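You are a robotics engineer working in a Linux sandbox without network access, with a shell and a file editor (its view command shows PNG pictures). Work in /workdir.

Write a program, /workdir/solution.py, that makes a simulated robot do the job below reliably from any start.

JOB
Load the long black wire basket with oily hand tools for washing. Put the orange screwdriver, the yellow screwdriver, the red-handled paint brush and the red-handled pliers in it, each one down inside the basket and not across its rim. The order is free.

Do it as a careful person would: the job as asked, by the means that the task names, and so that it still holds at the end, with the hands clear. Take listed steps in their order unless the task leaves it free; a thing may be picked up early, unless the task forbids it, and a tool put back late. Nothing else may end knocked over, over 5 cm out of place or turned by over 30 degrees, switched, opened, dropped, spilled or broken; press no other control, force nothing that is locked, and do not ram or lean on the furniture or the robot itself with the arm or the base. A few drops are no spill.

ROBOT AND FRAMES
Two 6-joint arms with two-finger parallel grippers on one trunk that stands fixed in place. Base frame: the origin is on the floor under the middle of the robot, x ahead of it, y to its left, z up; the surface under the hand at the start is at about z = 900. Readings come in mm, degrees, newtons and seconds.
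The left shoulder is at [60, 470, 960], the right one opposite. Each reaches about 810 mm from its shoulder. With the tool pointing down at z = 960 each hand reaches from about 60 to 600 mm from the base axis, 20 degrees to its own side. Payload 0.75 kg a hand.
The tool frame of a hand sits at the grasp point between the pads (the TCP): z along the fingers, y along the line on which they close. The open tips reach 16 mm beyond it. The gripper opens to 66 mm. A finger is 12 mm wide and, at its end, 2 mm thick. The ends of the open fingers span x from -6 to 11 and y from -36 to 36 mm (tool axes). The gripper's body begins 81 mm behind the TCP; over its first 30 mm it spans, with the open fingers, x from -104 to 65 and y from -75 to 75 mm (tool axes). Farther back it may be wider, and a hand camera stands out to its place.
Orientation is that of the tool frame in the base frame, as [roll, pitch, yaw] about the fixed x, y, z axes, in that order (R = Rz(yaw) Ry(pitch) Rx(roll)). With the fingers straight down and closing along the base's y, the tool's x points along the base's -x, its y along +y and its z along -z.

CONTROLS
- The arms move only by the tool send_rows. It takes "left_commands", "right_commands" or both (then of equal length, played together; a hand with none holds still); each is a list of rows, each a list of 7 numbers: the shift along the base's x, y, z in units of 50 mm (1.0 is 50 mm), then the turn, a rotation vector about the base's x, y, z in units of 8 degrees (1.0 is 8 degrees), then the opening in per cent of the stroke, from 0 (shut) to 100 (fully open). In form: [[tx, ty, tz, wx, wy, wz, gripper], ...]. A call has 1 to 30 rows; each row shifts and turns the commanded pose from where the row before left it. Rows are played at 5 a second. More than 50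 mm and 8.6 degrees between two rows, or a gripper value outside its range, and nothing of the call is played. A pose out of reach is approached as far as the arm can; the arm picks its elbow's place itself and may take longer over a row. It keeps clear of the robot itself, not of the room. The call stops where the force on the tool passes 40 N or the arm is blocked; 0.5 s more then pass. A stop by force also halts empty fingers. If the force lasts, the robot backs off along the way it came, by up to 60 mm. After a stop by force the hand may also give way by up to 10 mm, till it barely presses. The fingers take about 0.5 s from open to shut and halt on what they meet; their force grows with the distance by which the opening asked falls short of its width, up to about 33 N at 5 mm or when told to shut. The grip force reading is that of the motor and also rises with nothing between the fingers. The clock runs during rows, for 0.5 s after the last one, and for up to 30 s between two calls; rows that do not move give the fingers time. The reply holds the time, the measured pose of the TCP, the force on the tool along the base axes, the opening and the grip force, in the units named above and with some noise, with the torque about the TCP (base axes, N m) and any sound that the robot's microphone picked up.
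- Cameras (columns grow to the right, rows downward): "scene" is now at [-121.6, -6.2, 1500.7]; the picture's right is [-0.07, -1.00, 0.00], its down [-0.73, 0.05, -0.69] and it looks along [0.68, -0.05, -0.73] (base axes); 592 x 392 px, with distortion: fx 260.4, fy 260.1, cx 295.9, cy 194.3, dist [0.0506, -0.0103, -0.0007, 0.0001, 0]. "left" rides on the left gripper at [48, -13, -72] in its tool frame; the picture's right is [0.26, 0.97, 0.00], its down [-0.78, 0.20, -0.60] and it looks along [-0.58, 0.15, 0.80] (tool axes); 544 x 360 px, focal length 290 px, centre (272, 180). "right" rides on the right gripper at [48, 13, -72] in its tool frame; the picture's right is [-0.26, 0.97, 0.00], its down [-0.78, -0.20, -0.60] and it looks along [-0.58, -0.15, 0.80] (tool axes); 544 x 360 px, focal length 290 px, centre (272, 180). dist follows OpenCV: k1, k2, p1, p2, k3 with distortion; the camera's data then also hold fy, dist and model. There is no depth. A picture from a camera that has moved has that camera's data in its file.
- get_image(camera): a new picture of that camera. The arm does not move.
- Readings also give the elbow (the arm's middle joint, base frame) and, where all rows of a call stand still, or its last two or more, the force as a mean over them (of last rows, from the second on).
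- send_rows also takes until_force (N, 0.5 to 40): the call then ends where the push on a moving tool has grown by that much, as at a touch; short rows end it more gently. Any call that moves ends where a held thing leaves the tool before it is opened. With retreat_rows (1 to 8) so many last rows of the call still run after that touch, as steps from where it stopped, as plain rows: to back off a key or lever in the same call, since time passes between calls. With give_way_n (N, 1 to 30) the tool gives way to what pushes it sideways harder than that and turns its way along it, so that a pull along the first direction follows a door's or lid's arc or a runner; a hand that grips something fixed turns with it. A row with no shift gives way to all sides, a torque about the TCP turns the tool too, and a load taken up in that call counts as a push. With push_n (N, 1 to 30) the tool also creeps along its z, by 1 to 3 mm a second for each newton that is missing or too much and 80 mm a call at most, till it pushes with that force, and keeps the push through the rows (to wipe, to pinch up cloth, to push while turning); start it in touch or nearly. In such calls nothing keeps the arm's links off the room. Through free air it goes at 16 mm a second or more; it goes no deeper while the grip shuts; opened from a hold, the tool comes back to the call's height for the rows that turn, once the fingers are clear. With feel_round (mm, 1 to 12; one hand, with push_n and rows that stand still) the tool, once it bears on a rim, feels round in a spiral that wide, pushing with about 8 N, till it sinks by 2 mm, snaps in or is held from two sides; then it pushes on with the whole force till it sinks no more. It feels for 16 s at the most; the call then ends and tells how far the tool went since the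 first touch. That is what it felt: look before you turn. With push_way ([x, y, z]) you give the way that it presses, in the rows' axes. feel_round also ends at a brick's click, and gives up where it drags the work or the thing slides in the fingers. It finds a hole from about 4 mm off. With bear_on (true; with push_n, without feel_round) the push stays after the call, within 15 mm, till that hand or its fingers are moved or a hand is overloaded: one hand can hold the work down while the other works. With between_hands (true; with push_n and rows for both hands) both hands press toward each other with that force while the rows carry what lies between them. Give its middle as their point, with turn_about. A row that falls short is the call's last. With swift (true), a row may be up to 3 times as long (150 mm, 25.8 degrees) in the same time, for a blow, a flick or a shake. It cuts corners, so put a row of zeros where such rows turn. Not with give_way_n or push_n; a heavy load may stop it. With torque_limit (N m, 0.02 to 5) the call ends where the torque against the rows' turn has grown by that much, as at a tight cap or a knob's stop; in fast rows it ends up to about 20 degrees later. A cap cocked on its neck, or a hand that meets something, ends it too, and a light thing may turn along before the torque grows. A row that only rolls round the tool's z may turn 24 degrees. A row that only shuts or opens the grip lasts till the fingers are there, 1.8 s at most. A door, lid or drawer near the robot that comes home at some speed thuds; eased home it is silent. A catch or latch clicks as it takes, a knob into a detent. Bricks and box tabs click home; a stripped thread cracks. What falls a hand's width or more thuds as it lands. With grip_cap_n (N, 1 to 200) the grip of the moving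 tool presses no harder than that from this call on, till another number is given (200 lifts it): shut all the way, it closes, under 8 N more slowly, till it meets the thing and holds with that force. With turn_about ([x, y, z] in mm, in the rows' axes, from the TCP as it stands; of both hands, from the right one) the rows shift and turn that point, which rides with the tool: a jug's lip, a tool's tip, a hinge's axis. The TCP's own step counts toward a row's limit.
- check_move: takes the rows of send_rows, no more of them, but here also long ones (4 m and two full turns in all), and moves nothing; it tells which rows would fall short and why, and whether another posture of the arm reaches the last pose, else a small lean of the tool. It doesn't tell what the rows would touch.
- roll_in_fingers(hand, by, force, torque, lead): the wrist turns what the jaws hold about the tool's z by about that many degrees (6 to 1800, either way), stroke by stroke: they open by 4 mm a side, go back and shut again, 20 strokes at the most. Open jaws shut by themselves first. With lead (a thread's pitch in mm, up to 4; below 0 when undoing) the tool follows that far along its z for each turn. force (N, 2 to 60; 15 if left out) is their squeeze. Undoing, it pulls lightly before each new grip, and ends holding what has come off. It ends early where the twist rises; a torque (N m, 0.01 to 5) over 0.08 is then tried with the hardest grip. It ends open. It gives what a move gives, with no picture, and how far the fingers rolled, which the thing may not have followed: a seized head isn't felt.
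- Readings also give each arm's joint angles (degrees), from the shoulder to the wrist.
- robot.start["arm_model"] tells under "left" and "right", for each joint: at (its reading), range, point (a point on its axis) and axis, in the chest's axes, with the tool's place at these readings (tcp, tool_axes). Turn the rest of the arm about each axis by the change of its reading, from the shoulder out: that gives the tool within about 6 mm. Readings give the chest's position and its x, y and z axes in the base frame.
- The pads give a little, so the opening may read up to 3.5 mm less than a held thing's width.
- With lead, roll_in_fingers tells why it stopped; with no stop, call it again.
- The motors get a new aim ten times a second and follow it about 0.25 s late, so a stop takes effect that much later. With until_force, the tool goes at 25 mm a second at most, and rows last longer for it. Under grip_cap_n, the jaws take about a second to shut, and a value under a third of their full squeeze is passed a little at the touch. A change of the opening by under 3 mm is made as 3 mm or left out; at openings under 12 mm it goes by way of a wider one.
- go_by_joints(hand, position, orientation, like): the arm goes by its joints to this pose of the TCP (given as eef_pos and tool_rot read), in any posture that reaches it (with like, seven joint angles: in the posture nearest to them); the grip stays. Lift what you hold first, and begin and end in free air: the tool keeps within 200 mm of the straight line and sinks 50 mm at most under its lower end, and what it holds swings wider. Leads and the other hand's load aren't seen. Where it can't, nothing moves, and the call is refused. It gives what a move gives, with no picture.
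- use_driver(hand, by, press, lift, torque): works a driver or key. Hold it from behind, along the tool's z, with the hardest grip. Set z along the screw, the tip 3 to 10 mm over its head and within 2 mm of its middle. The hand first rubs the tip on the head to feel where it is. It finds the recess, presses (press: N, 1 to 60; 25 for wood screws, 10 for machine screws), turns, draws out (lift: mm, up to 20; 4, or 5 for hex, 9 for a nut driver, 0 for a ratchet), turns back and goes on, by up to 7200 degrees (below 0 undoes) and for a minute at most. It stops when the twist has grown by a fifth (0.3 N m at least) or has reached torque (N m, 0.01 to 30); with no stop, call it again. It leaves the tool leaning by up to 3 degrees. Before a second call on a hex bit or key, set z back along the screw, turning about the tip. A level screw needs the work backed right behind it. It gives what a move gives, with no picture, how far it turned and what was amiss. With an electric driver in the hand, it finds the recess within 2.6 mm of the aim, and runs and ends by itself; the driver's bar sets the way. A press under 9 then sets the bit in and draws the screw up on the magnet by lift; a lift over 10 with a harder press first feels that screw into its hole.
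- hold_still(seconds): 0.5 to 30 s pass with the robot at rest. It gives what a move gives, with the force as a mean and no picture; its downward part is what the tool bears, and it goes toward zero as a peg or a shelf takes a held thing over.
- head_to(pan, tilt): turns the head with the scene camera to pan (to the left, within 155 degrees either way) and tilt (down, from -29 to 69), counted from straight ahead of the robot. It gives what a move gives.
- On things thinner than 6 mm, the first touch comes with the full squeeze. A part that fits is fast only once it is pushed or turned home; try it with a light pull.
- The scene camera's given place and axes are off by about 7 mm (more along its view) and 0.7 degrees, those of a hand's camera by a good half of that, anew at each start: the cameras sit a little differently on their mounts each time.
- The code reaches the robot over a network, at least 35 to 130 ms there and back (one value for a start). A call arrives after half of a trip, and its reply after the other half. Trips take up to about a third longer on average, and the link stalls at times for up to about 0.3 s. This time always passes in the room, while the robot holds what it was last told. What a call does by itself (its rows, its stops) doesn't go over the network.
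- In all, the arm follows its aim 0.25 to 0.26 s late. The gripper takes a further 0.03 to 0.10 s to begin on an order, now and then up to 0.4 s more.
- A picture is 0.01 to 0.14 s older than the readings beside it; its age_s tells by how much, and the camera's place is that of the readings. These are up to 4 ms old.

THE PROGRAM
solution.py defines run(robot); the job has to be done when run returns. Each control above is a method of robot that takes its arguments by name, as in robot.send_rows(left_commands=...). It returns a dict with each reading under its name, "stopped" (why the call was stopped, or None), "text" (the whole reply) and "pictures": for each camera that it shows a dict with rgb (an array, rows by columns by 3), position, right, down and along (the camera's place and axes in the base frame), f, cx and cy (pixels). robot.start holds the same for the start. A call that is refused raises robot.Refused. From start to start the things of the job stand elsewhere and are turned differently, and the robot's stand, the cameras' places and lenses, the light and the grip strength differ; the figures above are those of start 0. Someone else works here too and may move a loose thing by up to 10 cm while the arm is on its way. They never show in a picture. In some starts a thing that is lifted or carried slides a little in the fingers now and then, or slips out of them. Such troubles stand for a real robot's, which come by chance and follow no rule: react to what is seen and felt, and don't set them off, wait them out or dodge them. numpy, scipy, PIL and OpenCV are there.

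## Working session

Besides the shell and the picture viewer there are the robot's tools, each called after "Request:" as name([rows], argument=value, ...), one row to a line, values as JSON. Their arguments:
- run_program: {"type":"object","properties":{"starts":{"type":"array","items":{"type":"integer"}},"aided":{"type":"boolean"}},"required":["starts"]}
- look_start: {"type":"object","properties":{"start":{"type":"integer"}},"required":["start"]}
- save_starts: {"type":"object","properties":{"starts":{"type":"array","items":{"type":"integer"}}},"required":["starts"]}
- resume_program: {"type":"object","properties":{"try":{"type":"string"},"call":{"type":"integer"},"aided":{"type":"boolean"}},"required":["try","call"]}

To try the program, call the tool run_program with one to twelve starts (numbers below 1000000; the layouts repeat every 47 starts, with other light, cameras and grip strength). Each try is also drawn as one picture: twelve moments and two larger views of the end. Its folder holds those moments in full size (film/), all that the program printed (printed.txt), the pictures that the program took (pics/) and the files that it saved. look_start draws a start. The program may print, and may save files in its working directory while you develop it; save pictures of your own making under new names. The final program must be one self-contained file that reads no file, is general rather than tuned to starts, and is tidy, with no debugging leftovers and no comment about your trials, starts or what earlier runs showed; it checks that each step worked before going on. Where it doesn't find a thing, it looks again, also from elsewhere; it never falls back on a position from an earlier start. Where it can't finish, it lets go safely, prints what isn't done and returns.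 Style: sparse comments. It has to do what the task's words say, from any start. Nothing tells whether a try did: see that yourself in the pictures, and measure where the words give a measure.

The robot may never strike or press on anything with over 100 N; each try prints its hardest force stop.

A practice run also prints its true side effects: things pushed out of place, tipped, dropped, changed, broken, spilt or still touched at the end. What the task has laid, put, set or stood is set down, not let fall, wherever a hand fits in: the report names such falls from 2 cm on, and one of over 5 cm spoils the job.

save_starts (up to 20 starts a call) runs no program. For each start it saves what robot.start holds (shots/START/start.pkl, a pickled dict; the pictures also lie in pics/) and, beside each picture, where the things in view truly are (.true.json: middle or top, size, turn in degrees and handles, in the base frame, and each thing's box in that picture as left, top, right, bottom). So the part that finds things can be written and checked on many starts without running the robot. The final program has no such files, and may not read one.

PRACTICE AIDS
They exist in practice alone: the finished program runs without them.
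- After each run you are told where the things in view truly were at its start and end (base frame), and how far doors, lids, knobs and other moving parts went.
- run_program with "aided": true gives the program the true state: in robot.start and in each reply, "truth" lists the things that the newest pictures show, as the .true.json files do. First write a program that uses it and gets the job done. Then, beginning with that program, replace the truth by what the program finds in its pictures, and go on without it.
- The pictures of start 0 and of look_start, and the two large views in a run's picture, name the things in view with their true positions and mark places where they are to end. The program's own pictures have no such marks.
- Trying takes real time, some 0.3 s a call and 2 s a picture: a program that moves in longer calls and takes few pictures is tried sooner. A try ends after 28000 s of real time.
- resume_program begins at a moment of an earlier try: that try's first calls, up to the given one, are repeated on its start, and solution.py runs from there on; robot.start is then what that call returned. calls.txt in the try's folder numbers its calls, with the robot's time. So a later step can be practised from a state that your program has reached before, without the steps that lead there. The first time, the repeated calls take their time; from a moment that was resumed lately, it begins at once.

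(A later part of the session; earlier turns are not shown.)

View /workdir/pics/z.png

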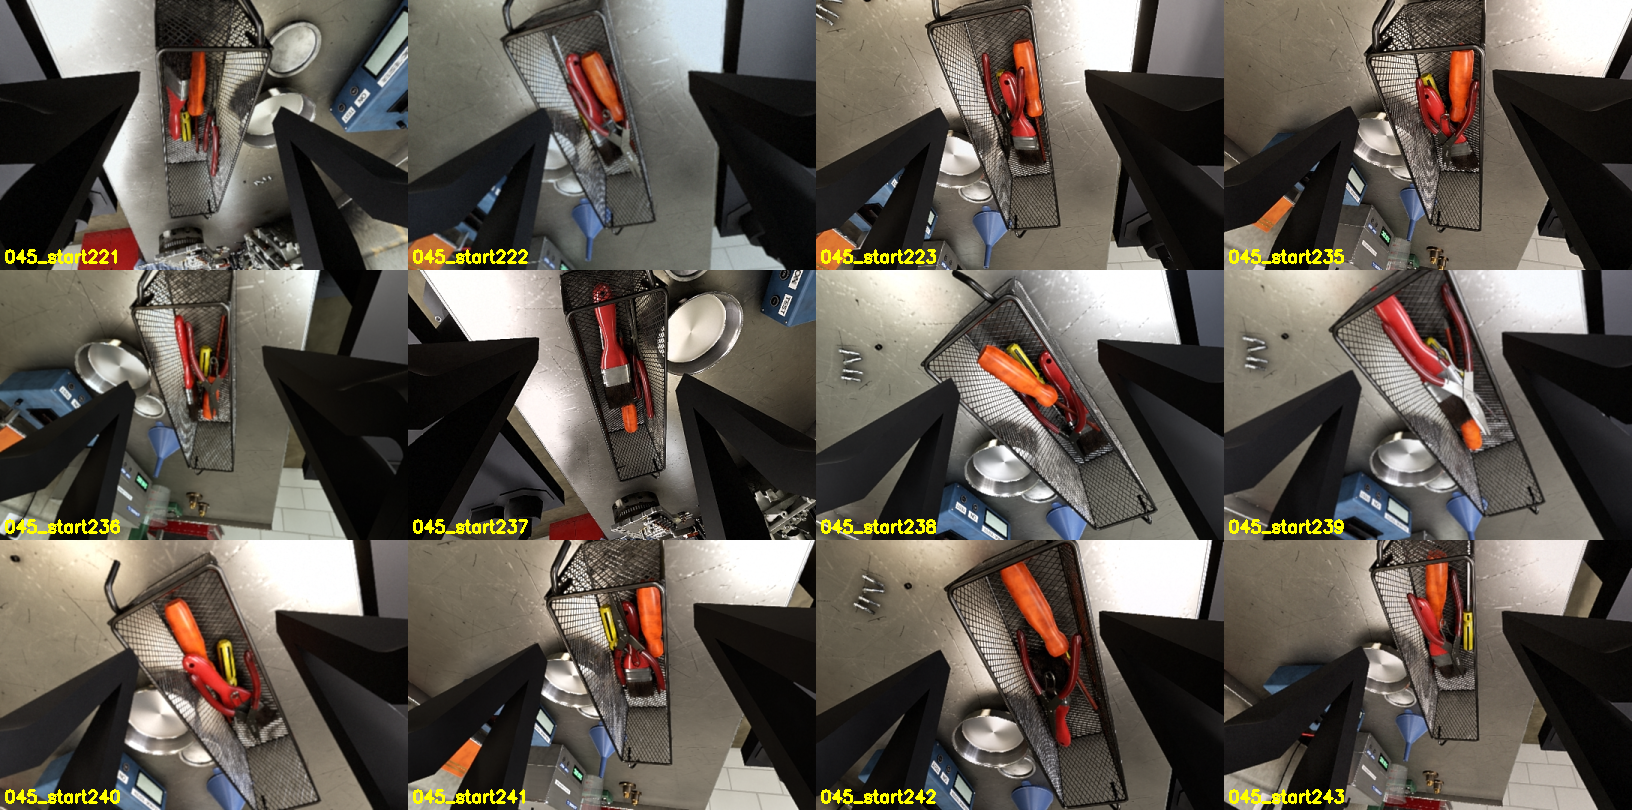

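```bash
cd /workdir && cat src/10_base.py src/20_arm.py src/30_view.py
```

```text
"""Loads two screwdrivers, a paint brush and a pair of pliers into the wire basket."""
import itertools
from dataclasses import dataclass, replace

import cv2
import numpy as np
from scipy.ndimage import distance_transform_edt
from scipy.spatial import KDTree
from scipy.spatial.transform import Rotation

# Lengths are in mm, angles in degrees, places in the base frame.
BENCH = 900.
TRAVEL = 1072.  # the hand and its load cross the bench above this height
SIDE = {'left': 1, 'right': -1}
UP = np.array([0., 0., 1.])
DOWN = np.diag([-1., 1., -1.])
STAR = np.vstack([np.eye(3), -np.eye(3)])


def rotation(vector):
    return Rotation.from_rotvec(np.radians(vector)).as_matrix()


def turn_between(a, b):
    return np.degrees(Rotation.from_matrix(b @ a.T).as_rotvec())


def rot_x(angle):
    c, s = np.cos(np.radians(angle)), np.sin(np.radians(angle))
    return np.array([[1, 0, 0], [0, c, -s], [0, s, c]])


def rot_y(angle):
    c, s = np.cos(np.radians(angle)), np.sin(np.radians(angle))
    return np.array([[c, 0, s], [0, 1, 0], [-s, 0, c]])


def rot_z(angle):
    c, s = np.cos(np.radians(angle)), np.sin(np.radians(angle))
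    return np.array([[c, -s, 0], [s, c, 0], [0, 0, 1]])


def wrap(angle):
    return (angle + 180) % 360 - 180


def bearing(vector):
    return np.degrees(np.arctan2(vector[1], vector[0]))


def length(vector):
    return float(np.linalg.norm(vector))


def ramp(x, low, high):
    return np.clip((x - low) / (high - low), 0, 1)


class Trouble(Exception):
    """A step did not work out."""


class Blocked(Trouble):
    """A move was stopped by force or fell short."""


class Adrift(Trouble):
    """It is not known how the tool lies in the fingers."""


# ---------------------------------------------------------------- arms

UPPER_ARM, FOREARM, WRIST_TO_TCP, CRANK = 305.9, 300., 199.7, 11.31
JOINT_RANGE = np.array([[-100, -70, 2, -120, 12, -165], [100, 68, 170, 120, 122, 165]])  # for planning
JOINT_STOPS = np.array([[-172, -101, 26, -172, -102, -172], [172, 68.7, 175, 172, 123.5, 172]])  # no command goes beyond these


def shoulder(hand):
    return np.array([60., 470. * SIDE[hand], 960.])


def stretch(hand, p, R):
    return np.linalg.norm(p - R[:, 2] * WRIST_TO_TCP - shoulder(hand), axis=-1)


def within_reach(hand, p, R, limit=586):
    """The pose, drawn level toward the shoulder as far as is needed."""
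    d = p - R[:, 2] * WRIST_TO_TCP - shoulder(hand)
    room = np.sqrt(max(limit ** 2 - d[2] ** 2, 1))
    return p - d * [1, 1, 0] * max(0, 1 - room / np.hypot(d[0], d[1])), R


def hand_points(opening):
    """Points along the edges of the gripper and its cameras, in tool axes."""
    y = opening / 2
    edges = ([(-4, y + 2, 16.5), (-24, y + 28, -40), (-24, y + 28, -81), (-20, 75, -81), (27, 75, -81), (32, y + 28, -81),
              (32, y + 28, -40), (9, y + 2, 16.5)],
             [(35, 34, -66), (65, 34, -66), (65, 34, -100)], [(-30, 21, -96), (-104, 21, -96), (-104, 21, -135)],
             [(30, 30, -130), (30, 30, -200)], [(-30, 30, -140), (-30, 30, -200)])
    half = np.vstack([np.linspace(a, b, int(length(np.subtract(b, a)) / 14) + 2) for edge in edges for a, b in zip(edge, edge[1:])])
    return np.unique(np.vstack([half, half * [1, -1, 1]]), axis=0)


def droop(load, swing):
    """How far the points of a load, given from the TCP, may sink if it swings in the fingers by that angle."""
    return np.radians(swing) * np.hypot(load[..., 0], load[..., 1])


def forward(hand, q):
    s = -SIDE[hand]
    fore = rot_z(s * q[0]) @ rot_y(q[1] + q[2])
    R = fore @ rot_z(s * q[3]) @ rot_y(q[4]) @ rot_z(s * q[5])
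    elbow = shoulder(hand) + rot_z(s * q[0]) @ rot_y(q[1] + CRANK)[:, 2] * UPPER_ARM
    return elbow + fore[:, 2] * FOREARM + R[:, 2] * WRIST_TO_TCP, R


def inverse(hand, p, R):
    s = -SIDE[hand]
    d = p - R[:, 2] * WRIST_TO_TCP - shoulder(hand)
    bend = np.arccos(np.clip((d @ d - UPPER_ARM ** 2 - FOREARM ** 2) / (2 * UPPER_ARM * FOREARM), -1, 1))
    rise = np.arctan2(np.hypot(d[0], d[1]), d[2]) - np.arctan2(FOREARM * np.sin(bend), UPPER_ARM + FOREARM * np.cos(bend))
    heading, rise, bend = np.degrees([np.arctan2(d[1], d[0]), rise, bend])
    M = (rot_z(heading) @ rot_y(rise + bend)).T @ R
    wrist = np.degrees([s * np.arctan2(M[1, 2], M[0, 2]), np.arccos(np.clip(M[2, 2], -1, 1)), s * np.arctan2(M[2, 1], -M[2, 0])])
    return np.array([s * heading, rise - CRANK, bend + CRANK, *wrist])


def reachable(hand, p, R, limit=592):
    if stretch(hand, p, R) > limit:
        return False
    q = inverse(hand, p, R)
    return bool(np.all(q > JOINT_RANGE[0]) and np.all(q < JOINT_RANGE[1]))


def line(a, b, step, turn=6.):
    (p0, R0), (p1, R1) = a, b
    w = turn_between(R0, R1)
    n = max(1, int(np.ceil(max(length(p1 - p0) / step, length(w) / turn))))
    return [(p0 + (p1 - p0) * k / n, rotation(w * k / n) @ R0) for k in range(1, n + 1)]


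class Arm:
    """One arm, commanded ahead of its target by the lag that friction leaves in each joint."""

    def __init__(self, robot, hand):
        self.robot, self.hand = robot, hand
        self.lag = np.array([[-.4, 0., -.26, .2, -.2, -.3], [.05, 1.7, 1., .6, .35, .15]])  # turning forward, backward
        self.grip = 100.
        self.load = np.zeros((0, 3))
        self.way_out = None
        self.read(robot.start)
        self.command = self.pose

    def read(self, reply):
        get = lambda name: reply[f'{self.hand}_{name}']
        self.p = np.array(get('eef_pos'), float)
        self.R = Rotation.from_euler('xyz', get('tool_rot'), degrees=True).as_matrix()
        self.pose = self.p, self.R
        self.q = inverse(self.hand, *self.pose)
        self.opening, self.force = get('opening'), get('ft_force')

    @property
    def holding(self):
        return len(self.load) > 0 and self.opening > 3.5

    def send(self, poses):
        poses = [pose for a, b in zip([self.command, *poses], poses) for pose in line(a, b, 48, 8.3)]
        for i in range(0, len(poses), 30):
            rows, start = [], self.command
            for p, R in poses[i:i + 30]:
                rows.append([*map(float, (p - self.command[0]) / 50), *map(float, turn_between(self.command[1], R) / 8), self.grip])
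                self.command = p, R
            try:
                reply = self.robot.send_rows(**{f'{self.hand}_commands': rows})
            except self.robot.Refused as refusal:
                self.command = start
                raise Trouble(f'a move was refused: {refusal}') from refusal
            self.read(reply)
            if reply['stopped'] or 'out of reach' in reply['text']:
                self.command = self.pose
                reason = reply['stopped'] or 'the hand has not got to where it was sent'
                raise (Trouble if 'left the tool' in reason else Blocked)(reason)

    def follow(self, path, learn=True, keen=6.):
        q, start = self.q, self.q
        lag = q - inverse(self.hand, *self.command)
        run = np.zeros(6)
        poses = []
        for pose in path:
            step = inverse(self.hand, *pose) - q
            q = q + step
            lag = np.clip(lag - keen * step, *self.lag)
            run = np.where(run * step > 0, run + step, step)
            poses.append(forward(self.hand, np.clip(q - lag, *JOINT_STOPS)))
        self.send(poses)
        if learn:
            lag = self.q - inverse(self.hand, *self.command)
            moved = (np.abs(run) > 1) | ((self.q - start) * np.sign(run) > .15)
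            ahead = np.where(moved & (run > 0), lag, np.minimum(self.lag[0], lag))
            behind = np.where(moved & (run < 0), lag, np.maximum(self.lag[1], lag))
            self.lag = np.array([np.minimum(ahead, behind - .1), behind]).clip(-4, 4)

    def glide(self, path):
        """Follows a path through free air. Near full stretch friction reads as a large force, so a stop there is not final."""
        for _ in range(4):
            try:
                return self.follow(path)
            except Blocked:
                if stretch(self.hand, *self.pose) < 555:
                    raise
                path = path[np.argmin([length(p - self.p) for p, _ in path]):]
        self.follow(path)

    def move(self, p, R=None, step=30., within=None):
        target = np.array(p, float), self.R if R is None else R
        self.follow(line(self.pose, target, step))
        for _ in range(3 if within else 0):
            if length(self.p - target[0]) < within:
                break
            self.follow([target], keen=12.)

    def parts(self):
        """Clouds of points whose hulls hold the hand, the two links and the load."""
        base, wrist = shoulder(self.hand), self.p - self.R[:, 2] * WRIST_TO_TCP
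        elbow = base + rot_z(-SIDE[self.hand] * self.q[0]) @ rot_y(self.q[1] + CRANK)[:, 2] * UPPER_ARM
        links = [np.vstack([a + 65 * STAR, b + 65 * STAR]) for a, b in ((base, elbow), (elbow, wrist))]
        return links + [self.p + (points[:, None] + 12 * STAR).reshape(-1, 3) @ self.R.T
                        for points in (hand_points(self.opening), self.load)]

    def lowest(self, p, R, swing=0.):
        load = self.load @ R.T
        return p[2] + np.r_[hand_points(self.opening) @ R[2], load[:, 2] - droop(load, swing)].min()

    def aloft(self, p, R):
        """The pose, raised until the hand and its load are clear of everything on the bench."""
        return within_reach(self.hand, p + UP * max(0, TRAVEL - 4 - self.lowest(p, R, 22)), R, 588)

    def swing(self, p, R):
        """Moves through free air by turning each joint evenly."""
        turns = inverse(self.hand, p, R) - self.q
        at = lambda t: self.aloft(*forward(self.hand, self.q + turns * t))
        coarse = [at(t) for t in np.linspace(0, 1, 21)]
        need = max(max(length(b[0] - a[0]) / 36, length(turn_between(a[1], b[1])) / 7) for a, b in zip(coarse, coarse[1:]))
        t = np.linspace(0, 1, int(need * 26) + 3)[1:]
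        self.glide(line(self.pose, coarse[0], 25) + [at(s) for s in t - np.sin(2 * np.pi * t) / 22])

    def set_opening(self, opening):
        self.grip = float(np.clip(opening / .66, 0, 100))
        try:
            self.send([self.command] * 2)
        except Blocked:  # the fingertips have pressed on the bench, and the hand has given way
            self.send([self.command] * 2)

    def let_go(self, opening):
        self.load = self.load[:0]
        self.set_opening(opening)
        self.send([self.command] * 3)

    def back_out(self):
        if self.way_out is not None:
            self.glide(line(self.pose, self.way_out, 15))
            self.way_out = None

    def park(self):
        p, R = np.array([200, 600 * SIDE[self.hand], 1180.]), rot_z(40 * SIDE[self.hand]) @ DOWN
        if length(self.p - p) > 40:
            self.swing(p, R)

    def touch_down(self, p, R, way, expected):
        """Advances from p in small steps until the fingers stop sinking; above the expected height that may be friction."""
        step = np.clip(length(p - shoulder(self.hand)) / 125, 1.5, 3)  # the arm is stiffer close in
        stalled = 0
        for z in np.arange(p[2] - step, expected - 28, -step):
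            before = self.pose
            try:
                self.follow([(p + way * (z - p[2]) / way[2], R)], learn=False)
            except Blocked:
                if before[0][2] > expected + 10:
                    raise
                return self.move(*before, step=6)
            stalled = stalled + 1 if before[0][2] - self.p[2] < .4 * step else 0
            behind = (self.p[2] - z) / step
            if (stalled >= 2 and behind > 1.5 + 2.2 * ramp(self.p[2] - expected, 3, 7)) or (stalled and self.force[2] > 28):
                return self.follow([self.pose], learn=False)
        raise Trouble('the bench was not felt')


# ---------------------------------------------------------------- pictures

# Outline of one finger as its hand camera sees it, in tool axes; y counts from the pad.
FINGER = np.array([[14.4, 20.7, -21.6], [7.2, .9, 18.], [-2.5, .4, 16.7], [-19.1, 5., -26.6]])


def lookup(image, uv):
    flat = uv.reshape(-1, uv.shape[-2], 2).clip(-50, 5000).astype(np.float32)
    return cv2.remap(image, flat[..., 0], flat[..., 1], cv2.INTER_LINEAR).reshape(uv.shape[:-1])


class View:
    """An undistorted picture with its camera, its log brightness and its colours."""

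    def __init__(self, picture):
        self.f, self.centre = picture['f'], np.array([picture['cx'], picture['cy']])
        self.place = np.array(picture['position'], float)
        self.axes = Rotation.from_matrix(np.array([picture['right'], picture['down'], picture['along']], float).T).as_matrix()
        rgb = np.array(picture['rgb'], np.float32)
        self.free = np.ones(rgb.shape[:2], np.float32)
        self.hand = None  # the pose of the hand that carries the camera
        if 'dist' in picture:
            K = np.array([[self.f, 0, self.centre[0]], [0, picture['fy'], self.centre[1]], [0, 0, 1]])
            square = K.copy()
            square[1, 1] = self.f
            rgb, self.free = (cv2.undistort(a, K, np.array(picture['dist'], float), None, square) for a in (rgb, self.free))
        self.light = np.log(rgb.mean(2) + 25)
        top = rgb.max(2)
        grey = (top > 60) & (top < 235) & (top - rgb.min(2) < .4 * top)
        if grey.sum() > 500:
            rgb /= np.median(rgb[grey] / rgb[grey].mean(1, keepdims=True), 0)
        self.hsv = cv2.cvtColor(cv2.GaussianBlur(rgb, (0, 0), .6), cv2.COLOR_RGB2HSV)

    def pixels_in(self, size, point):
        return int(size * self.f / length(point - self.place)) | 1

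    def paint(self, tool, near):
        """How surely each pixel has the colour of the tool's handle, from 0 to 1."""
        h, s, v = self.hsv.transpose(2, 0, 1)
        off = np.maximum(tool.hues[0] - wrap(h), wrap(h) - tool.hues[1])
        sure = (ramp(off, 8, 0) * ramp(s / tool.saturation, .35, .8) * ramp(s * v, 10, 28)).astype(np.float32)
        return cv2.morphologyEx(sure, cv2.MORPH_CLOSE, np.ones((max(3, self.pixels_in(6, near)),) * 2)) * self.free

    def shifted(self, shift, turn=np.zeros(3), about=np.zeros(3)):
        other = object.__new__(View)
        T = rotation(turn)
        other.__dict__.update(self.__dict__, axes=T @ self.axes, place=about + shift + T @ (self.place - about))
        return other

    def without(self, points, rim=1):
        other = self.shifted(np.zeros(3))
        other.free = self.free.copy()
        other.cover(other.free, points, 0, rim)
        return other

    def project(self, points):
        c = (points - self.place) @ self.axes
        return c[..., :2] / np.maximum(c[..., 2:], 1e-3) * self.f + self.centre

    def sample(self, image, points):
        return lookup(image, self.project(points))

    def cover(self, image, points, value, rim=1):
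        """Paints the convex hull of the points into an image."""
        points = points[(points - self.place) @ self.axes[:, 2] > 20]
        if len(points):
            hull = cv2.convexHull(self.project(points).clip(-3000, 3000).astype(np.int32))
            cv2.fillConvexPoly(image, hull, value)
            cv2.polylines(image, [hull], True, value, rim)


class HandCamera:
    """Takes pictures and finds, from the fingers in them, how the camera sits on its mount."""
    SHIFTS = np.stack(np.meshgrid(*[np.arange(-9, 9.1, .75)] * 2, np.arange(-12, 12.1, 1.5)), -1).reshape(-1, 3)

    def __init__(self, arm):
        self.arm = arm
        view = View(arm.robot.start['pictures'][arm.hand])
        self.place, self.axes = (view.place - arm.p) @ arm.R, arm.R.T @ view.axes
        self.votes = -.02 * (self.SHIFTS ** 2).sum(1)
        self.first = self.study(view, True)

    def fingers(self):
        return [(FINGER + [0, self.arm.opening / 2, 0]) * [1, side, 1] for side in (-1, 1)]

    def pixels(self, view, points, shift):
        c = (points - self.place - shift) @ self.axes
        return c[..., :2] / c[..., 2:] * view.f + view.centre

    def calibrate(self, view):
        light = cv2.GaussianBlur(view.light, (0, 0), 1.)
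        for outline in self.fingers():
            inner = self.pixels(view, outline, 0).mean(0)
            for a, b, n in zip(outline, outline[1:], (12, 5, 12)):
                points = a + np.linspace(.1, .9, n)[:, None] * (b - a)
                uv = self.pixels(view, points, 0)
                out = (uv[-1] - uv[0])[::-1] * [1, -1]
                out *= 1.5 * np.sign(out @ (uv[0] - inner)) / length(out)
                uv = self.pixels(view, points, self.SHIFTS[:, None])
                self.votes += np.clip(lookup(light, uv + out) - lookup(light, uv - out), -.3, .9).sum(1)

    def look(self, empty=True):
        return self.study(View(self.arm.robot.get_image(camera=self.arm.hand)['pictures'][self.arm.hand]), empty)

    def study(self, view, empty):
        if empty:
            self.calibrate(view)
        shift = self.SHIFTS[self.votes.argmax()]
        for outline in self.fingers():
            uv = self.pixels(view, outline, shift)
            wedge = np.array([uv[1] + 6 * (uv[0] - uv[1]), uv[1], uv[2], uv[2] + 6 * (uv[3] - uv[2])]).astype(np.int32)
            cv2.fillPoly(view.free, [wedge], 0)
            cv2.polylines(view.free, [wedge], True, 0, 9)
        R = view.axes @ self.axes.T
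        view.hand = view.place - R @ self.place, R
        return view.shifted(R @ shift)
```

```bash
cd /workdir && cat src/60_plan.py
```

```text
# ---------------------------------------------------------------- planning

RELEASE = 9.  # how much wider than the handle the fingers open to let it go


@dataclass
class Hold:
    """A way to hold a tool: the hand's place and axes in the tool's frame."""
    hand: str
    tool: Tool
    grip: tuple
    place: np.ndarray
    axes: np.ndarray
    width: float
    effort: float
    firm: bool  # if not, it only serves to shift the tool on the bench

    def pose(self, sighting):
        axes = rot_z(sighting.yaw) @ rot_y(-90 * sighting.upright)
        return sighting.point + axes @ self.place, axes @ self.axes

    def above(self, sighting, height):
        """The hand's pose so much above the grip: drawn back along its fingers and, higher up, to where its camera sees more."""
        p, R = self.pose(sighting)
        way = R[:, 2] * height / min(R[2, 2], -.72) + R[:, 0] * [1, 1, 0] * 50 * ramp(height, 60, 165)
        return within_reach(self.hand, p + way, R, 598 if height < 20 else 590)

    def lifted(self, pose, height):
        """The pose raised as nearly straight up as the pads allow."""
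        p, R = pose
        way = UP - R[:, 1] * R[2, 1]
        return within_reach(self.hand, p + way * height / way[2], R, 592)

    def load(self):
        return (self.tool.balls - self.place) @ self.axes

    def like(self, other):
        shift, turn = length(self.place - other.place), length(turn_between(self.axes, other.axes))
        return self.hand == other.hand and shift < 11 and turn < 14


@dataclass
class Drop:
    cost: float
    hover: tuple
    release: tuple


def holds(hand, tool):
    leans = [*np.linspace(-1, 1, 5) * tool.lean] + [lean for lean in (-28, -16, 16, 28) if abs(lean) > tool.lean + 4]
    for (rank, grip), flip, tilt, lean in itertools.product(enumerate(tool.grips), (0, 180), range(-33, 45, 11), leans):
        x, y, way, width, firm = grip
        axes = rot_z(way + flip) @ rot_x(lean) @ rot_y(-tilt) @ DOWN
        width *= 1 + .4 * abs(axes[2, 1])
        if abs(lean) > tool.lean and (width + RELEASE) * abs(axes[2, 1]) > 1.3 * tool.height:  # the upper finger would pass over it
            continue
        lowest = (hand_points(width + tool.slack) @ axes[2]).min()
        aim = np.array([x, y, 0]) - 2.5 * axes[:, 0]
        place = aim + axes[:, 2] * (-tool.height - lowest - aim[2]) / axes[2, 2]
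        firm = firm and abs(lean) <= tool.lean and tilt < 40
        effort = 70 * (rank + abs(lean / tool.lean) ** 1.3) if firm else 320 + 2 * abs(lean) + 10 * rank
        effort += (tilt / 9) ** 2 + 3 * max(0, tilt - 22)
        yield Hold(hand, tool, grip, place, axes, width, effort, firm)


def pick_cost(hold, sighting, basket, clutter):
    p, R = hold.pose(sighting)
    if R[2, 2] > -.45 or not reachable(hold.hand, p, R, 597):
        return np.inf
    on_the_way = hold.above(sighting, 45), hold.above(sighting, 165), hold.lifted((p, R), 120)
    if not all(reachable(hold.hand, *pose, 597) for pose in on_the_way):
        return np.inf
    out_of_view = (sighting.middle(hold.tool) - hold.above(sighting, 165)[0]) @ R[:, 0]
    cost = hold.effort + max(0, stretch(hold.hand, p, R) - 560) ** 2 / 20 + 2 * np.clip(out_of_view, 0, 50)
    down, up = [hold.above(sighting, h) for h in (0, 30, 60, 90, 120)], [hold.lifted((p, R), h) for h in (60, 90, 120)]
    body, load = (np.vstack([p + points @ R.T for p, R in path])
                  for points, path in ((hand_points(hold.width + hold.tool.slack), down + up), (hold.load(), up)))
    crowding = ramp(clutter.clearance(np.vstack([body, load])), 45, 0) ** 2
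    gap = basket.clearance(body)
    return cost + 100 * crowding.max() + 4 * crowding.sum() + max(0, 22 - gap) ** 2 / 2 + 40 * max(0, 8 - gap)


def facing_a_hand(tool, standing, basket, clutter):
    """A standing screwdriver is the same all round; its top side is taken to be the one that a hand gets at best."""
    square = [hold for hand in SIDE for hold in holds(hand, tool) if abs(hold.axes[2, 1]) < .05]
    ways = [replace(standing, axes=rot_z(yaw) @ rot_y(-90)) for yaw in range(0, 360, 15)]
    return min(ways, key=lambda way: min(pick_cost(hold, way, basket, clutter) for hold in square))


def ground(points, side, end, top=0.):
    """Height of the basket under points given in its own frame, with margins to its walls."""
    x, y = np.abs(points[..., 0]), np.abs(points[..., 1])
    inside = (x < HALF_WIDTH - 2.5 - side) & (y < HALF_LENGTH - 2.5 - end)
    hook = (x < 28) & (y > HALF_LENGTH - 2.5 - end)
    return np.where(inside, FLOOR + 20, np.where(hook, RIM + 20, RIM + 10) + top)


def plan_drop(hold, basket):
    """The best way to bring the tool low into the basket with the hand clear of its rim, or None."""
    tool, hand = hold.tool, hold.hand
    body = hold.place + hand_points(hold.width + RELEASE) @ hold.axes.T
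    slants = np.array([[0, SIDE[hand] * s, 1] for s in (0, .6, 1.2)])
    heights = np.arange(0, 121, 20.)
    found = []
    for heading, pitch, roll in itertools.product((90, -90), range(-40, 41, 10), range(-60, 61, 10)):
        A = rot_z(heading) @ rot_y(pitch) @ rot_x(roll)
        R = basket.axes @ A @ hold.axes
        balls = tool.balls @ A.T
        low, high = (balls - tool.radii[:, None]).min(0), (balls + tool.radii[:, None]).max(0)
        margin = HALF_WIDTH - 2.5 - (high[0] - low[0]) / 2
        if margin < 4 or R[2, 2] > -.45 or not reachable(hand, *within_reach(hand, basket.centre + RIM * UP, R)):
            continue
        xs = np.unique(np.array([0, np.sign(R[0, 2]) * max(0, margin - 20)])) - (low[0] + high[0]) / 2
        ys = np.linspace(-HALF_LENGTH + 30 - low[1], HALF_LENGTH - 30 - high[1], 4)
        spots, ways = (np.array(a) for a in zip(*itertools.product([(x, y, 0) for x in xs for y in ys], slants)))
        path = spots[:, None, None] + (ways[:, None] * heights[:, None])[:, :, None]
        hand_at, tool_at = path + body @ A.T, path + balls
        under_tool = np.maximum(ground(tool_at, 0, 22), ground(tool_at, 0, 4, droop(balls - A @ hold.place, 16))) + tool.radii
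        z = np.maximum((ground(hand_at, 4, 14) - hand_at[..., 2]).max((1, 2)), (under_tool - tool_at[..., 2]).max((1, 2)))
        rise = np.maximum(TRAVEL - z - min(low[2], (body @ A[2]).min()), 10)
        release = basket.centre + (spots + z[:, None] * UP + A @ hold.place) @ basket.axes.T
        hover = release + rise[:, None] * ways @ basket.axes.T
        strain = np.maximum(stretch(hand, release, R), stretch(hand, hover, R))
        by_wall = np.where(np.abs(spots[:, :1] + balls[:, 0]) > 27, balls[:, 2] + tool.radii, -999).max(1)
        foot = balls[:, 2].argmin()
        fallen = spots[:, 1:2] + balls[foot, 1] + np.sign(A[1, 0]) * (tool.balls[:, 0] - tool.balls[foot, 0])
        overrun = np.abs(fallen).max(1) - HALF_LENGTH + 15
        fall = z + tool.balance * A[2, 0] - FLOOR + .7 * (z + low[2] - FLOOR)
        snag = 2 * np.maximum(overrun, 0) + 2 * np.maximum(0, z + by_wall - RIM + 15) + .5 * max(0, 18 - margin) ** 2
        cost = fall + snag + np.maximum(0, strain - 560) ** 2 / 25 + 20 * (1 + R[2, 2]) + 4 * np.abs(ways[:, 1])
        found += [Drop(cost[i], (hover[i], R), (release[i], R)) for i in np.flatnonzero((strain < 588) & (z + low[2] < RIM - 25))]
    found.sort(key=lambda drop: drop.cost)
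    return next((drop for drop in found if reachable(hand, *drop.hover) and reachable(hand, *drop.release)), None)


def plan_pick(tool, sighting, basket, clutter, failed=()):
    mistrust = lambda hold: sum(60 * hold.like(other) + 30 * (hold.grip == other.grip) for other in failed)
    options = [(pick_cost(hold, sighting, basket, clutter) + mistrust(hold), hold) for hand in SIDE for hold in holds(hand, tool)]
    options.sort(key=lambda option: option[0])
    best, chosen = np.inf, None
    for cost, hold in options[:24]:
        if cost + 100 < best:
            drop = hold.firm and plan_drop(hold, basket)
            total = cost + (min(drop.cost, 400) if drop else 400 if hold.firm else 150)
            if total < best:
                best, chosen = total, hold
    return chosen


def plan_relay(hold, origin, basket, clutter, others, edge):
    """A free place on the bench for the held tool, from which it can be taken well into the basket."""
    tool, taken = hold.tool, KDTree(np.vstack([basket.corners(heights=[RIM]), *others]))

    def awkwardness(spot):
        points = spot.points(tool)
        local = basket.local(points)
        hidden = (local[:, 0] > 0) & (np.abs(local[:, 1]) < HALF_LENGTH + 90)
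        gap = taken.query(points)[0].min()
        cramped = np.maximum(0, [30 - basket.clearance(points), 45 - gap, edge + 50 - points[:, 0].min()])
        return 150 * hidden.mean() + 12 * cramped.sum() + max(0, 90 - gap)

    def shifted(far, way, turn):
        return Sighting(origin.point + far * rot_z(way)[:, 0], rot_z(origin.yaw + turn))

    if hold.firm:
        ranges, turns, shares = range(0, 401, 50), range(0, 360, 30), [1]
    else:
        ranges, turns, shares = (40, 75, 110), (-30, 0, 30), (.35, .7, 1)
    options = []
    for far, way, turn in itertools.product(ranges, range(0, 360, 20), turns):
        path = [shifted(far * share, way, turn * share) for share in shares]
        if (far or not way) and reachable(hold.hand, *hold.pose(path[-1])):
            options.append((.15 * far + sum(map(awkwardness, path)), path))
    takers = [(taker, drop.cost) for hand in SIDE for taker in holds(hand, tool)
              if taker.effort < 7 and (drop := plan_drop(taker, basket))]
    best, chosen = np.inf, origin
    for cost, path in sorted(options, key=lambda option: option[0]):
        if takers and cost + min(drop for _, drop in takers) < best:
            cost += min(pick_cost(taker, path[-1], basket, clutter) + drop for taker, drop in takers)
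            if cost < best:
                cost += .5 * max(pick_cost(hold, spot, basket, clutter) for spot in path)
                best, chosen = min((best, chosen), (cost, path[-1]), key=lambda option: option[0])
    return chosen


def plan_look(camera, points, basket):
    """Share of the points that the hand's camera can see at best, and the pose for it."""
    hand, view = camera.arm.hand, camera.first
    free = cv2.erode(view.free, np.ones((41, 41)), borderValue=0)
    middle = points.mean(0) * [1, 1, 0]
    heading = bearing(middle - shoulder(hand))
    spots = middle + np.array(list(itertools.product(range(-150, 31, 30), range(-240, 241, 40), TRAVEL + np.array([30, 70, 110]))))
    found = []
    for tilt, roll in itertools.product((0, 15, 30, 45), range(-150, 151, 20)):
        R = rot_z(heading) @ rot_y(-tilt) @ DOWN @ rot_z(roll)
        places = spots[(stretch(hand, spots, R) < 580) & (spots[:, 2] + (hand_points(66) @ R[2]).min() > TRAVEL)]
        if len(places):
            rays = points - (places + R @ camera.place)[:, None]
            c = rays @ R @ camera.axes
            seen = lookup(free, c[..., :2] / np.maximum(c[..., 2:], 1) * view.f + view.centre)
            for z in (970, RIM):
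                passing = points + rays * (np.maximum(z - points[:, 2], 0) / rays[..., 2])[..., None]
                seen *= basket.encloses(passing) == basket.encloses(points)
            found += zip(seen.mean(1) - np.linalg.norm(rays, axis=2).mean(1) / 2000, places, itertools.repeat(R))
    found.sort(key=lambda option: -option[0])
    return next(((share, (p, R)) for share, p, R in found if reachable(hand, p, R)), (-1, None))
```

```bash
cd /workdir && cat src/70_job.py
```

```text
# ---------------------------------------------------------------- the job

AREA = np.array([215, -720]), np.array([850, 600])
SAG = np.array([0, 0, -4., 0, 0, 0])
HAND_ERROR = np.array([7, 8, 5, 3.5, 3.5, 4.5])  # how far a hand may be from where it reads: shift and turn
ATTEMPTS = 7


class Job:
    def __init__(self, robot):
        self.robot = robot
        self.arms = {hand: Arm(robot, hand) for hand in SIDE}
        self.cameras = {hand: HandCamera(arm) for hand, arm in self.arms.items()}
        self.clutter = Clutter()
        self.basket = self.scene = self.detail = self.contents = None
        self.offset = np.zeros(3)  # of places in the scene picture from the same places as the hands find them
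        self.errors = {}  # of each hand over the basket: shift and turn from where it reads to where it is
        self.mirages = []  # leads from the scene picture where a hand's camera found nothing
        self.stock = {}  # area of each tool's colour inside the basket when that tool was lifted
        self.lifted, self.inside = set(), set()

    def prepare(self):
        """Finds the basket, has the hands' cameras confirm it, and maps what else stands on the bench."""
        for head in (None, (0, 52), (20, 47), (-20, 47), (0, 45)):
            self.park()
            if head:
                self.robot.head_to(pan=head[0], tilt=head[1])
            self.basket, self.offset = None, np.zeros(3)
            view = self.survey()
            if self.basket.score > .4:
                self.shift_scene(self.basket.centre * UP)
                for hand in sorted(SIDE, key=lambda hand: -SIDE[hand] * self.basket.centre[1]):
                    self.inspect([hand])
                    self.share_offset()
            if self.errors:
                break
        else:
            raise Trouble('the basket was not found')
        view = view.shifted(-self.offset)
        known = [self.basket.corners(10)] + [s.points(tool) for tool in TOOLS if (s := self.on_bench(view, tool))]
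        for picture in (view, *(camera.first for camera in self.cameras.values())):
            self.clutter.carve(picture, known)

    def park(self, but=None):
        for hand, arm in self.arms.items():
            if hand != but:
                arm.back_out()
                arm.park()

    # Looking

    def survey(self):
        """Takes a scene picture and updates the basket's place."""
        view = View(self.robot.get_image(camera='scene')['pictures']['scene']).shifted(-self.offset)
        for arm in self.arms.values():
            for part in arm.parts():
                view.cover(view.free, part, 0)
        detail = cv2.GaussianBlur(view.light, (0, 0), .8) - cv2.GaussianBlur(view.light, (0, 0), 2.5)
        if self.basket is None or likeness(view, detail, self.detail, self.basket) < .8:
            self.basket = find_basket(view, self.basket)
        self.detail = np.where(view.free > .5, detail, 0 if self.detail is None else self.detail)
        return view

    def look_at(self, points, hands=SIDE):
        options = [(*plan_look(self.cameras[hand], points, self.basket), hand) for hand in hands]
        _, pose, hand = max(options, key=lambda option: option[0])
        if pose is None:
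            raise Trouble('no hand can get a view')
        self.park(but=hand)
        self.arms[hand].set_opening(66)
        self.arms[hand].swing(*pose)
        return hand, self.cameras[hand].look()

    def inspect(self, hands=SIDE, focus=None):
        """Looks down into the basket. A hand's first look shows its own error, later ones how the basket has shifted."""
        basket = self.basket
        focus = basket.grid(FLOOR + 15, 3, 9, -15) if focus is None else focus
        hand, view = self.look_at(np.vstack([focus, basket.grid(RIM, 2, 9)]), hands)
        doubt = 1 if self.errors else 2
        error = self.errors.get(hand, SAG)
        fix, wires = fit_to_basket(view, basket, error, HAND_ERROR * [doubt, doubt, 1, 1, 1, 1], 16 + 16 * doubt)
        if (wires[:4] > 30).sum() >= 3:
            change = .6 * (fix - self.errors.setdefault(hand, fix))
            self.basket = replace(basket, centre=basket.centre - change[:3] * [1, 1, 0], yaw=basket.yaw - change[5])
            error = fix - change * [1, 1, 0, 0, 0, 1]
        view = view.shifted(error[:3], error[3:], view.hand[0])
        floor = self.basket.grid(FLOOR + 20, 40, 130, 6)
        cell = 4 * (HALF_WIDTH + 6) * (HALF_LENGTH + 6) / len(floor)
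        self.contents = {tool: cell * view.sample(view.paint(tool, floor.mean(0)), floor).sum() for tool in TOOLS}
        return view

    def shows_inside(self, tool):
        """Whether some of the tool's colour is seen in the basket, if need be along one of its walls."""
        for wall in self.basket.grid(FLOOR + 15, 2, 18, -4).reshape(2, -1, 3):
            if self.contents[tool] <= .15 * tool.area:
                self.inspect(focus=wall)
        return self.contents[tool] > .15 * tool.area

    def share_offset(self):
        """Takes the error that the hands have in common as the scene camera's."""
        if self.errors:
            common = np.mean(list(self.errors.values()), 0) * [1, 1, 0, 0, 0, 0]
            self.errors = {hand: error - common for hand, error in self.errors.items()}
            self.shift_scene(common[:3])

    def shift_scene(self, offset):
        self.offset = self.offset + offset
        self.basket = replace(self.basket, centre=self.basket.centre - offset)

    def on_bench(self, view, tool, low=AREA[0], high=AREA[1]):
        """The tool as it lies outside the basket, unless the other tool of its colour fits that place better."""
        view = view.without(self.basket.corners(-4))
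        odds = lambda kind, s: s.score - .15 * (kind in self.lifted)
        for _ in range(4):
            seen = find_tool(view, tool, self.basket, low, high)
            if seen is None or seen.match < .2 or seen.score < .15:
                return None
            middle = seen.middle(tool)[:2]
            if view.hand is None and any(length(middle - place) < 30 for kind, place in self.mirages if kind is tool):
                view = view.without(seen.points(tool), 7)
                continue
            rivals = [(other, find_tool(view, other, self.basket, middle - 130, middle + 130))
                      for other in TOOLS if other is not tool and other.hues == tool.hues]
            better = [(other, s) for other, s in rivals
                      if s and odds(other, s) > odds(tool, seen) and length(s.middle(other)[:2] - middle) < 75]
            if not better:
                return seen
            view = view.without(better[0][1].points(better[0][0]), 7)
        return None

    def or_standing(self, view, tool, lying, near, margin):
        """The lying sighting, unless a screwdriver that has been dropped fits better standing on its butt."""
        if tool in self.lifted & {ORANGE, YELLOW}:
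            seen = find_standing(view, tool, near)
            if seen.match > .5 and seen.seen > .3 and (lying is None or seen.score > lying.score - lying.fill + margin):
                return seen
        return lying

    def on_rim(self, view, tool):
        """The tool as it lies across the rim, if both a hand's picture and the scene picture show it at that height."""
        middle, reach = self.basket.centre[:2], np.array([HALF_WIDTH + 90, HALF_LENGTH + 60])
        seen = find_tool(view, tool, self.basket, middle - reach, middle + reach, level=RIM + 3)
        if seen and seen.match > .6 and seen.seen > .3 and seen.fill > .3:
            again = find_tool(self.scene, tool, self.basket, seen.point[:2] - 30, seen.point[:2] + 30,
                              seen.yaw + np.arange(-12, 13, 6), RIM + 3)
            if again and again.clear and length(again.point - seen.point) < 40:
                return seen
        return None

    def search(self, tool):
        """Looks over the bench with the hands' cameras."""
        x, y, _ = self.basket.centre
        for middle in np.array([[x + 130, y], [x - 130, y], [x - 80, y - 330], [x + 130, y - 400], [x - 30, y + 350]]):
            patch = [[*(middle + d), BENCH] for d in itertools.product((-70, 0, 70), range(-180, 181, 60))]
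            _, view = self.look_at(np.array(patch))
            seen = self.on_bench(view, tool, middle - 260, middle + 260)
            if seen and seen.clear and seen.score > .4:
                return seen
        return None

    def sight(self, hold, lead, reach, yaws=range(0, 360, 6)):
        view = self.cameras[hold.hand].look()
        low, high = lead.point[:2] - reach, lead.point[:2] + reach
        seen = best_of(find_tool(view, form, self.basket, low, high, yaws, lead.level, lead) for form in hold.tool.forms(hold.grip))
        seen = self.or_standing(view, hold.tool, seen, lead.point, -.05 if lead.upright else .2)
        if seen and seen.upright and lead.upright:
            seen.axes = lead.axes
        return seen if seen and seen.clear else None

    # Taking a tool

    def approach(self, tool, lead, failed):
        """Brings a hand over the tool, and plans anew as long as things turn out to lie elsewhere."""
        for _ in range(5):
            basket = self.basket
            if lead.upright:
                lead = facing_a_hand(tool, lead, basket, self.clutter)
            hold = plan_pick(tool, lead, basket, self.clutter, failed)
            if hold is None:
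                raise Trouble('it is out of reach')
            arm = self.arms[hold.hand]
            self.park(but=hold.hand)
            arm.set_opening(66)
            arm.swing(*hold.above(lead, 165))
            self.survey()
            seen = self.sight(hold, lead, 170)
            if seen is None:
                failed.append(hold)
                self.mirages.append((tool, lead.middle(tool)[:2]))
                raise Trouble('it was not seen from above')
            offset = seen.middle(tool) - lead.middle(tool)
            if length(offset) < 35 and length(turn_between(seen.axes, lead.axes)) < 22 and self.basket is basket:
                return hold, seen
            lead = replace(seen, point=seen.point - offset * (length(offset) < 35))
        raise Trouble('it was seen in a new place each time')

    def follow_down(self, hold, last, slack):
        """Sights the tool again; a shift along the line of sight alone is the picture's doubt about its height."""
        arm = self.arms[hold.hand]
        seen = self.sight(hold, last, 30, last.yaw + np.arange(-12, 13, 4))
        if seen:
            was, now = (hold.pose(s)[0] - arm.p - arm.R @ self.cameras[hold.hand].place for s in (last, seen))
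            if min(length(now - was), length(now * was[2] / now[2] - was)) < slack:
                return seen
        raise Trouble('it is no longer under the hand')

    def grasp(self, hold, seen):
        arm = self.arms[hold.hand]
        arm.set_opening(hold.width + hold.tool.slack)
        for height, slack in ((85, 32), (45, 18), (22, 14)):
            arm.way_out = hold.above(seen, 165)
            arm.move(*hold.above(seen, height), step=20 if height > 50 else 10, within=1.5)
            seen = self.follow_down(hold, seen, slack)
        if seen.level > BENCH or seen.upright:
            arm.move(*hold.pose(seen), step=6, within=1.)
        else:
            p, R = hold.above(seen, 12)
            arm.move(p, R, step=6, within=1.)
            arm.way_out = hold.lifted((p, R), 150)
            arm.touch_down(p, R, R[:, 2], p[2] - 12)
            if all(arm.p[2] - hold.pose(s)[0][2] > 5.5 for s in (seen, self.follow_down(hold, seen, 22))):
                raise Trouble('a finger has not come down to the bench')
            if abs(hold.axes[2, 1]) > .05:
                arm.set_opening(hold.width + RELEASE)
                arm.touch_down(arm.p, R, R[:, 2], arm.p[2] - 6 * abs(hold.axes[2, 1]))
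            elif hold.tool.height > 15:
                arm.move(*hold.lifted(arm.pose, 4))
        start = arm.pose
        arm.set_opening(0)
        arm.set_opening(0)
        if abs(arm.opening - hold.width + 1) > 8:
            raise Trouble(f'the fingers shut to {arm.opening:.0f} mm')
        arm.load, hold.width = hold.load(), max(hold.width, arm.opening + 1)
        self.lifted.add(hold.tool)
        arm.glide([hold.lifted(start, h) for h in (4, 10, 18, 28, 40, 55, 73, 93, 115, 137, 159) if hold.firm or h < 20])
        arm.way_out = None
        return seen

    def check_hold(self, hold):
        """A picture with the held tool blanked out, and the hold as it is now."""
        arm, forms = self.arms[hold.hand], hold.tool.forms(hold.grip)
        view = self.cameras[hold.hand].look(empty=False)
        p, R = view.hand
        axes = R @ hold.axes.T
        seen = best_of(find_in_hand(view, form, (p - axes @ hold.place, axes), hold.grip[2]) for form in forms)
        now = replace(hold, place=(p - seen.point) @ seen.axes, axes=seen.axes.T @ R)
        if not arm.holding or seen.match < (.33 if now.like(hold) else .6):
            arm.load = np.vstack([arm.load @ rot_y(swing) for swing in range(0, 360, 20)])
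            raise Adrift('it is not in the fingers as it was taken')
        for shell in itertools.chain(*(form.shells for form in forms)):
            view.cover(view.free, seen.point + shell @ seen.axes.T, 0, 5)
        if now.like(hold):
            return view, hold
        arm.load = now.load()
        return view, now

    # Putting it down

    def descend(self, hold, drop):
        """Lowers the tool into the basket; tells whether basket and hold have stayed as they were, and gives the hold."""
        arm, basket = self.arms[hold.hand], self.basket
        (top, R), (bottom, _) = drop.hover, drop.release
        aim = lambda share: (top + (bottom - top) * share - fix[:3], rotation(-fix[3:]) @ R)
        fix = prior = self.errors.get(hold.hand, SAG) * [1, 1, 1, 0, 0, 1]
        for share in (0, .45, 1):
            self.survey()
            view, now = self.check_hold(hold)
            if now is not hold or self.basket is not basket:
                return False, now
            found, wires = fit_to_basket(view, basket, prior, HAND_ERROR * .7, 16)
            if wires[:2].min() > 40 and length(found[:3] - prior[:3]) < 15:
                fix = found
            arm.way_out = aim(0)
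            arm.move(*aim(share), step=12, within=1.5)
        self.survey()
        return self.basket is basket, hold

    def put_in(self, hold):
        arm = self.arms[hold.hand]
        _, hold = self.check_hold(hold)
        blocked = False
        for _ in range(5):
            drop = plan_drop(hold, self.basket)
            if drop is None or drop.cost > 380:
                raise Trouble('the basket is out of reach with this hold')
            arm.swing(*drop.hover)
            try:
                there, hold = self.descend(hold, drop)
            except Blocked:
                if blocked:
                    raise
                there, blocked = False, True
            if there:
                return self.release(hold)
            arm.back_out()
        raise Trouble('it could not be brought into the basket')

    def release(self, hold):
        """Lets go and draws back; shutting the fingers then shows whether the tool has stayed on one of them."""
        arm = self.arms[hold.hand]
        low, high = arm.pose, arm.way_out
        arm.let_go(hold.width + RELEASE)
        for wider in (2, 3):
            arm.move(*high, step=15)
            arm.set_opening(0)
            arm.set_opening(0)
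            if arm.opening < 3.5:
                break
            arm.move(*low, step=12)
            arm.let_go(hold.width + wider * RELEASE)
        arm.back_out()
        arm.let_go(66)

    def relay(self, hold, origin):
        """A place on the bench where the held tool is easier to take."""
        others = [s.points(tool) for tool in TOOLS
                  if tool not in self.inside | {hold.tool} and (s := self.on_bench(self.scene, tool))]
        bare = self.scene.without(self.basket.corners(20), 3)
        for shell in hold.tool.shells:
            bare.cover(bare.free, origin.point + shell @ origin.axes.T, 0, 5)
        origin = Sighting(np.r_[origin.point[:2], BENCH + hold.tool.height], rot_z(origin.yaw))
        return plan_relay(hold, origin, self.basket, self.clutter, others + [litter(bare)], bench_edge(self.scene))

    def set_down(self, hold, spot):
        """Lays the held tool on the bench; with a weak hold it stays just over the bench on the way."""
        arm = self.arms[hold.hand]
        arm.back_out()
        flat = hold.pose(spot)
        p, R = hold.lifted(flat, max(5, BENCH + 20 - arm.lowest(*flat)))
        above = hold.lifted(flat, max(170, p[2] - flat[0][2]))
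        if hold.firm and not (length(arm.p - above[0]) < 40 and length(turn_between(arm.R, R)) < 15):
            arm.swing(*above)
        arm.way_out = above
        arm.move(p, R, step=12, within=2.)
        arm.touch_down(p, R, flat[0] - p, flat[0][2])
        arm.let_go(hold.width + hold.tool.slack)

    # The whole of it

    def locate(self, tool):
        """Where the tool lies; None if it is down in the basket."""
        self.park()
        self.scene = self.survey()
        lead = self.on_bench(self.scene, tool)
        lead = lead and self.or_standing(self.scene.without(self.basket.corners(-4)), tool, lead, lead.middle(tool), .05)
        if lead is None or (tool in self.lifted and not (lead.plain or lead.upright)):
            across = self.on_rim(self.inspect(), tool)
            if across:
                return across
            if tool in self.lifted and self.contents[tool] > 1.1 * self.stock[tool] + .15 * tool.area:
                return None
        lead = lead or self.search(tool)
        if lead is None and not (tool in self.lifted and self.shows_inside(tool)):
            self.mirages.clear()
            raise Trouble('it was not found')
        return lead

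    def carry(self, tool, lead, failed):
        hold, seen = self.approach(tool, lead, failed)
        arm = self.arms[hold.hand]
        try:
            seen = self.grasp(hold, seen)
            if hold.firm:
                self.put_in(hold)
            else:
                self.set_down(hold, self.relay(hold, seen))
        except Trouble as trouble:
            failed.append(hold)
            if arm.holding and hold.firm:
                straight_back = isinstance(trouble, Adrift) and not seen.upright and self.basket.clearance(seen.points(tool)) > 0
                self.set_down(hold, seen if straight_back else self.relay(hold, seen))
            raise
        finally:
            if arm.grip == 0:
                arm.let_go(max(arm.opening, hold.width) + RELEASE)

    def load(self, tool):
        self.stock[tool] = self.contents[tool]
        failed = []
        for attempt in range(ATTEMPTS + 1):
            try:
                lead = self.locate(tool)
                if lead is None:
                    self.inside.add(tool)
                    return
                if attempt < ATTEMPTS:
                    self.carry(tool, lead, failed)
            except Trouble as error:
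                print(f'{tool.name}: {error}')

    def review(self):
        """Strikes off any tool that is seen outside the basket or across its rim after all."""
        above = self.inspect()
        self.park()
        self.scene = self.survey()
        for tool in TOOLS:
            seen = self.on_bench(self.scene, tool)
            if (seen and seen.plain) or self.on_rim(above, tool):
                self.inside.discard(tool)


def run(robot):
    job = Job(robot)
    try:
        job.prepare()
        for _ in range(2):
            left = [tool for tool in TOOLS if tool not in job.inside]
            for tool in left:
                job.load(tool)
            if left:
                job.review()
    except (Trouble, robot.Refused) as trouble:
        print(f'Stopped: {trouble}')
    missing = [tool.name for tool in TOOLS if tool not in job.inside]
    print('Not in the basket: ' + ', '.join(missing) if missing else 'All four tools are in the basket.')
```

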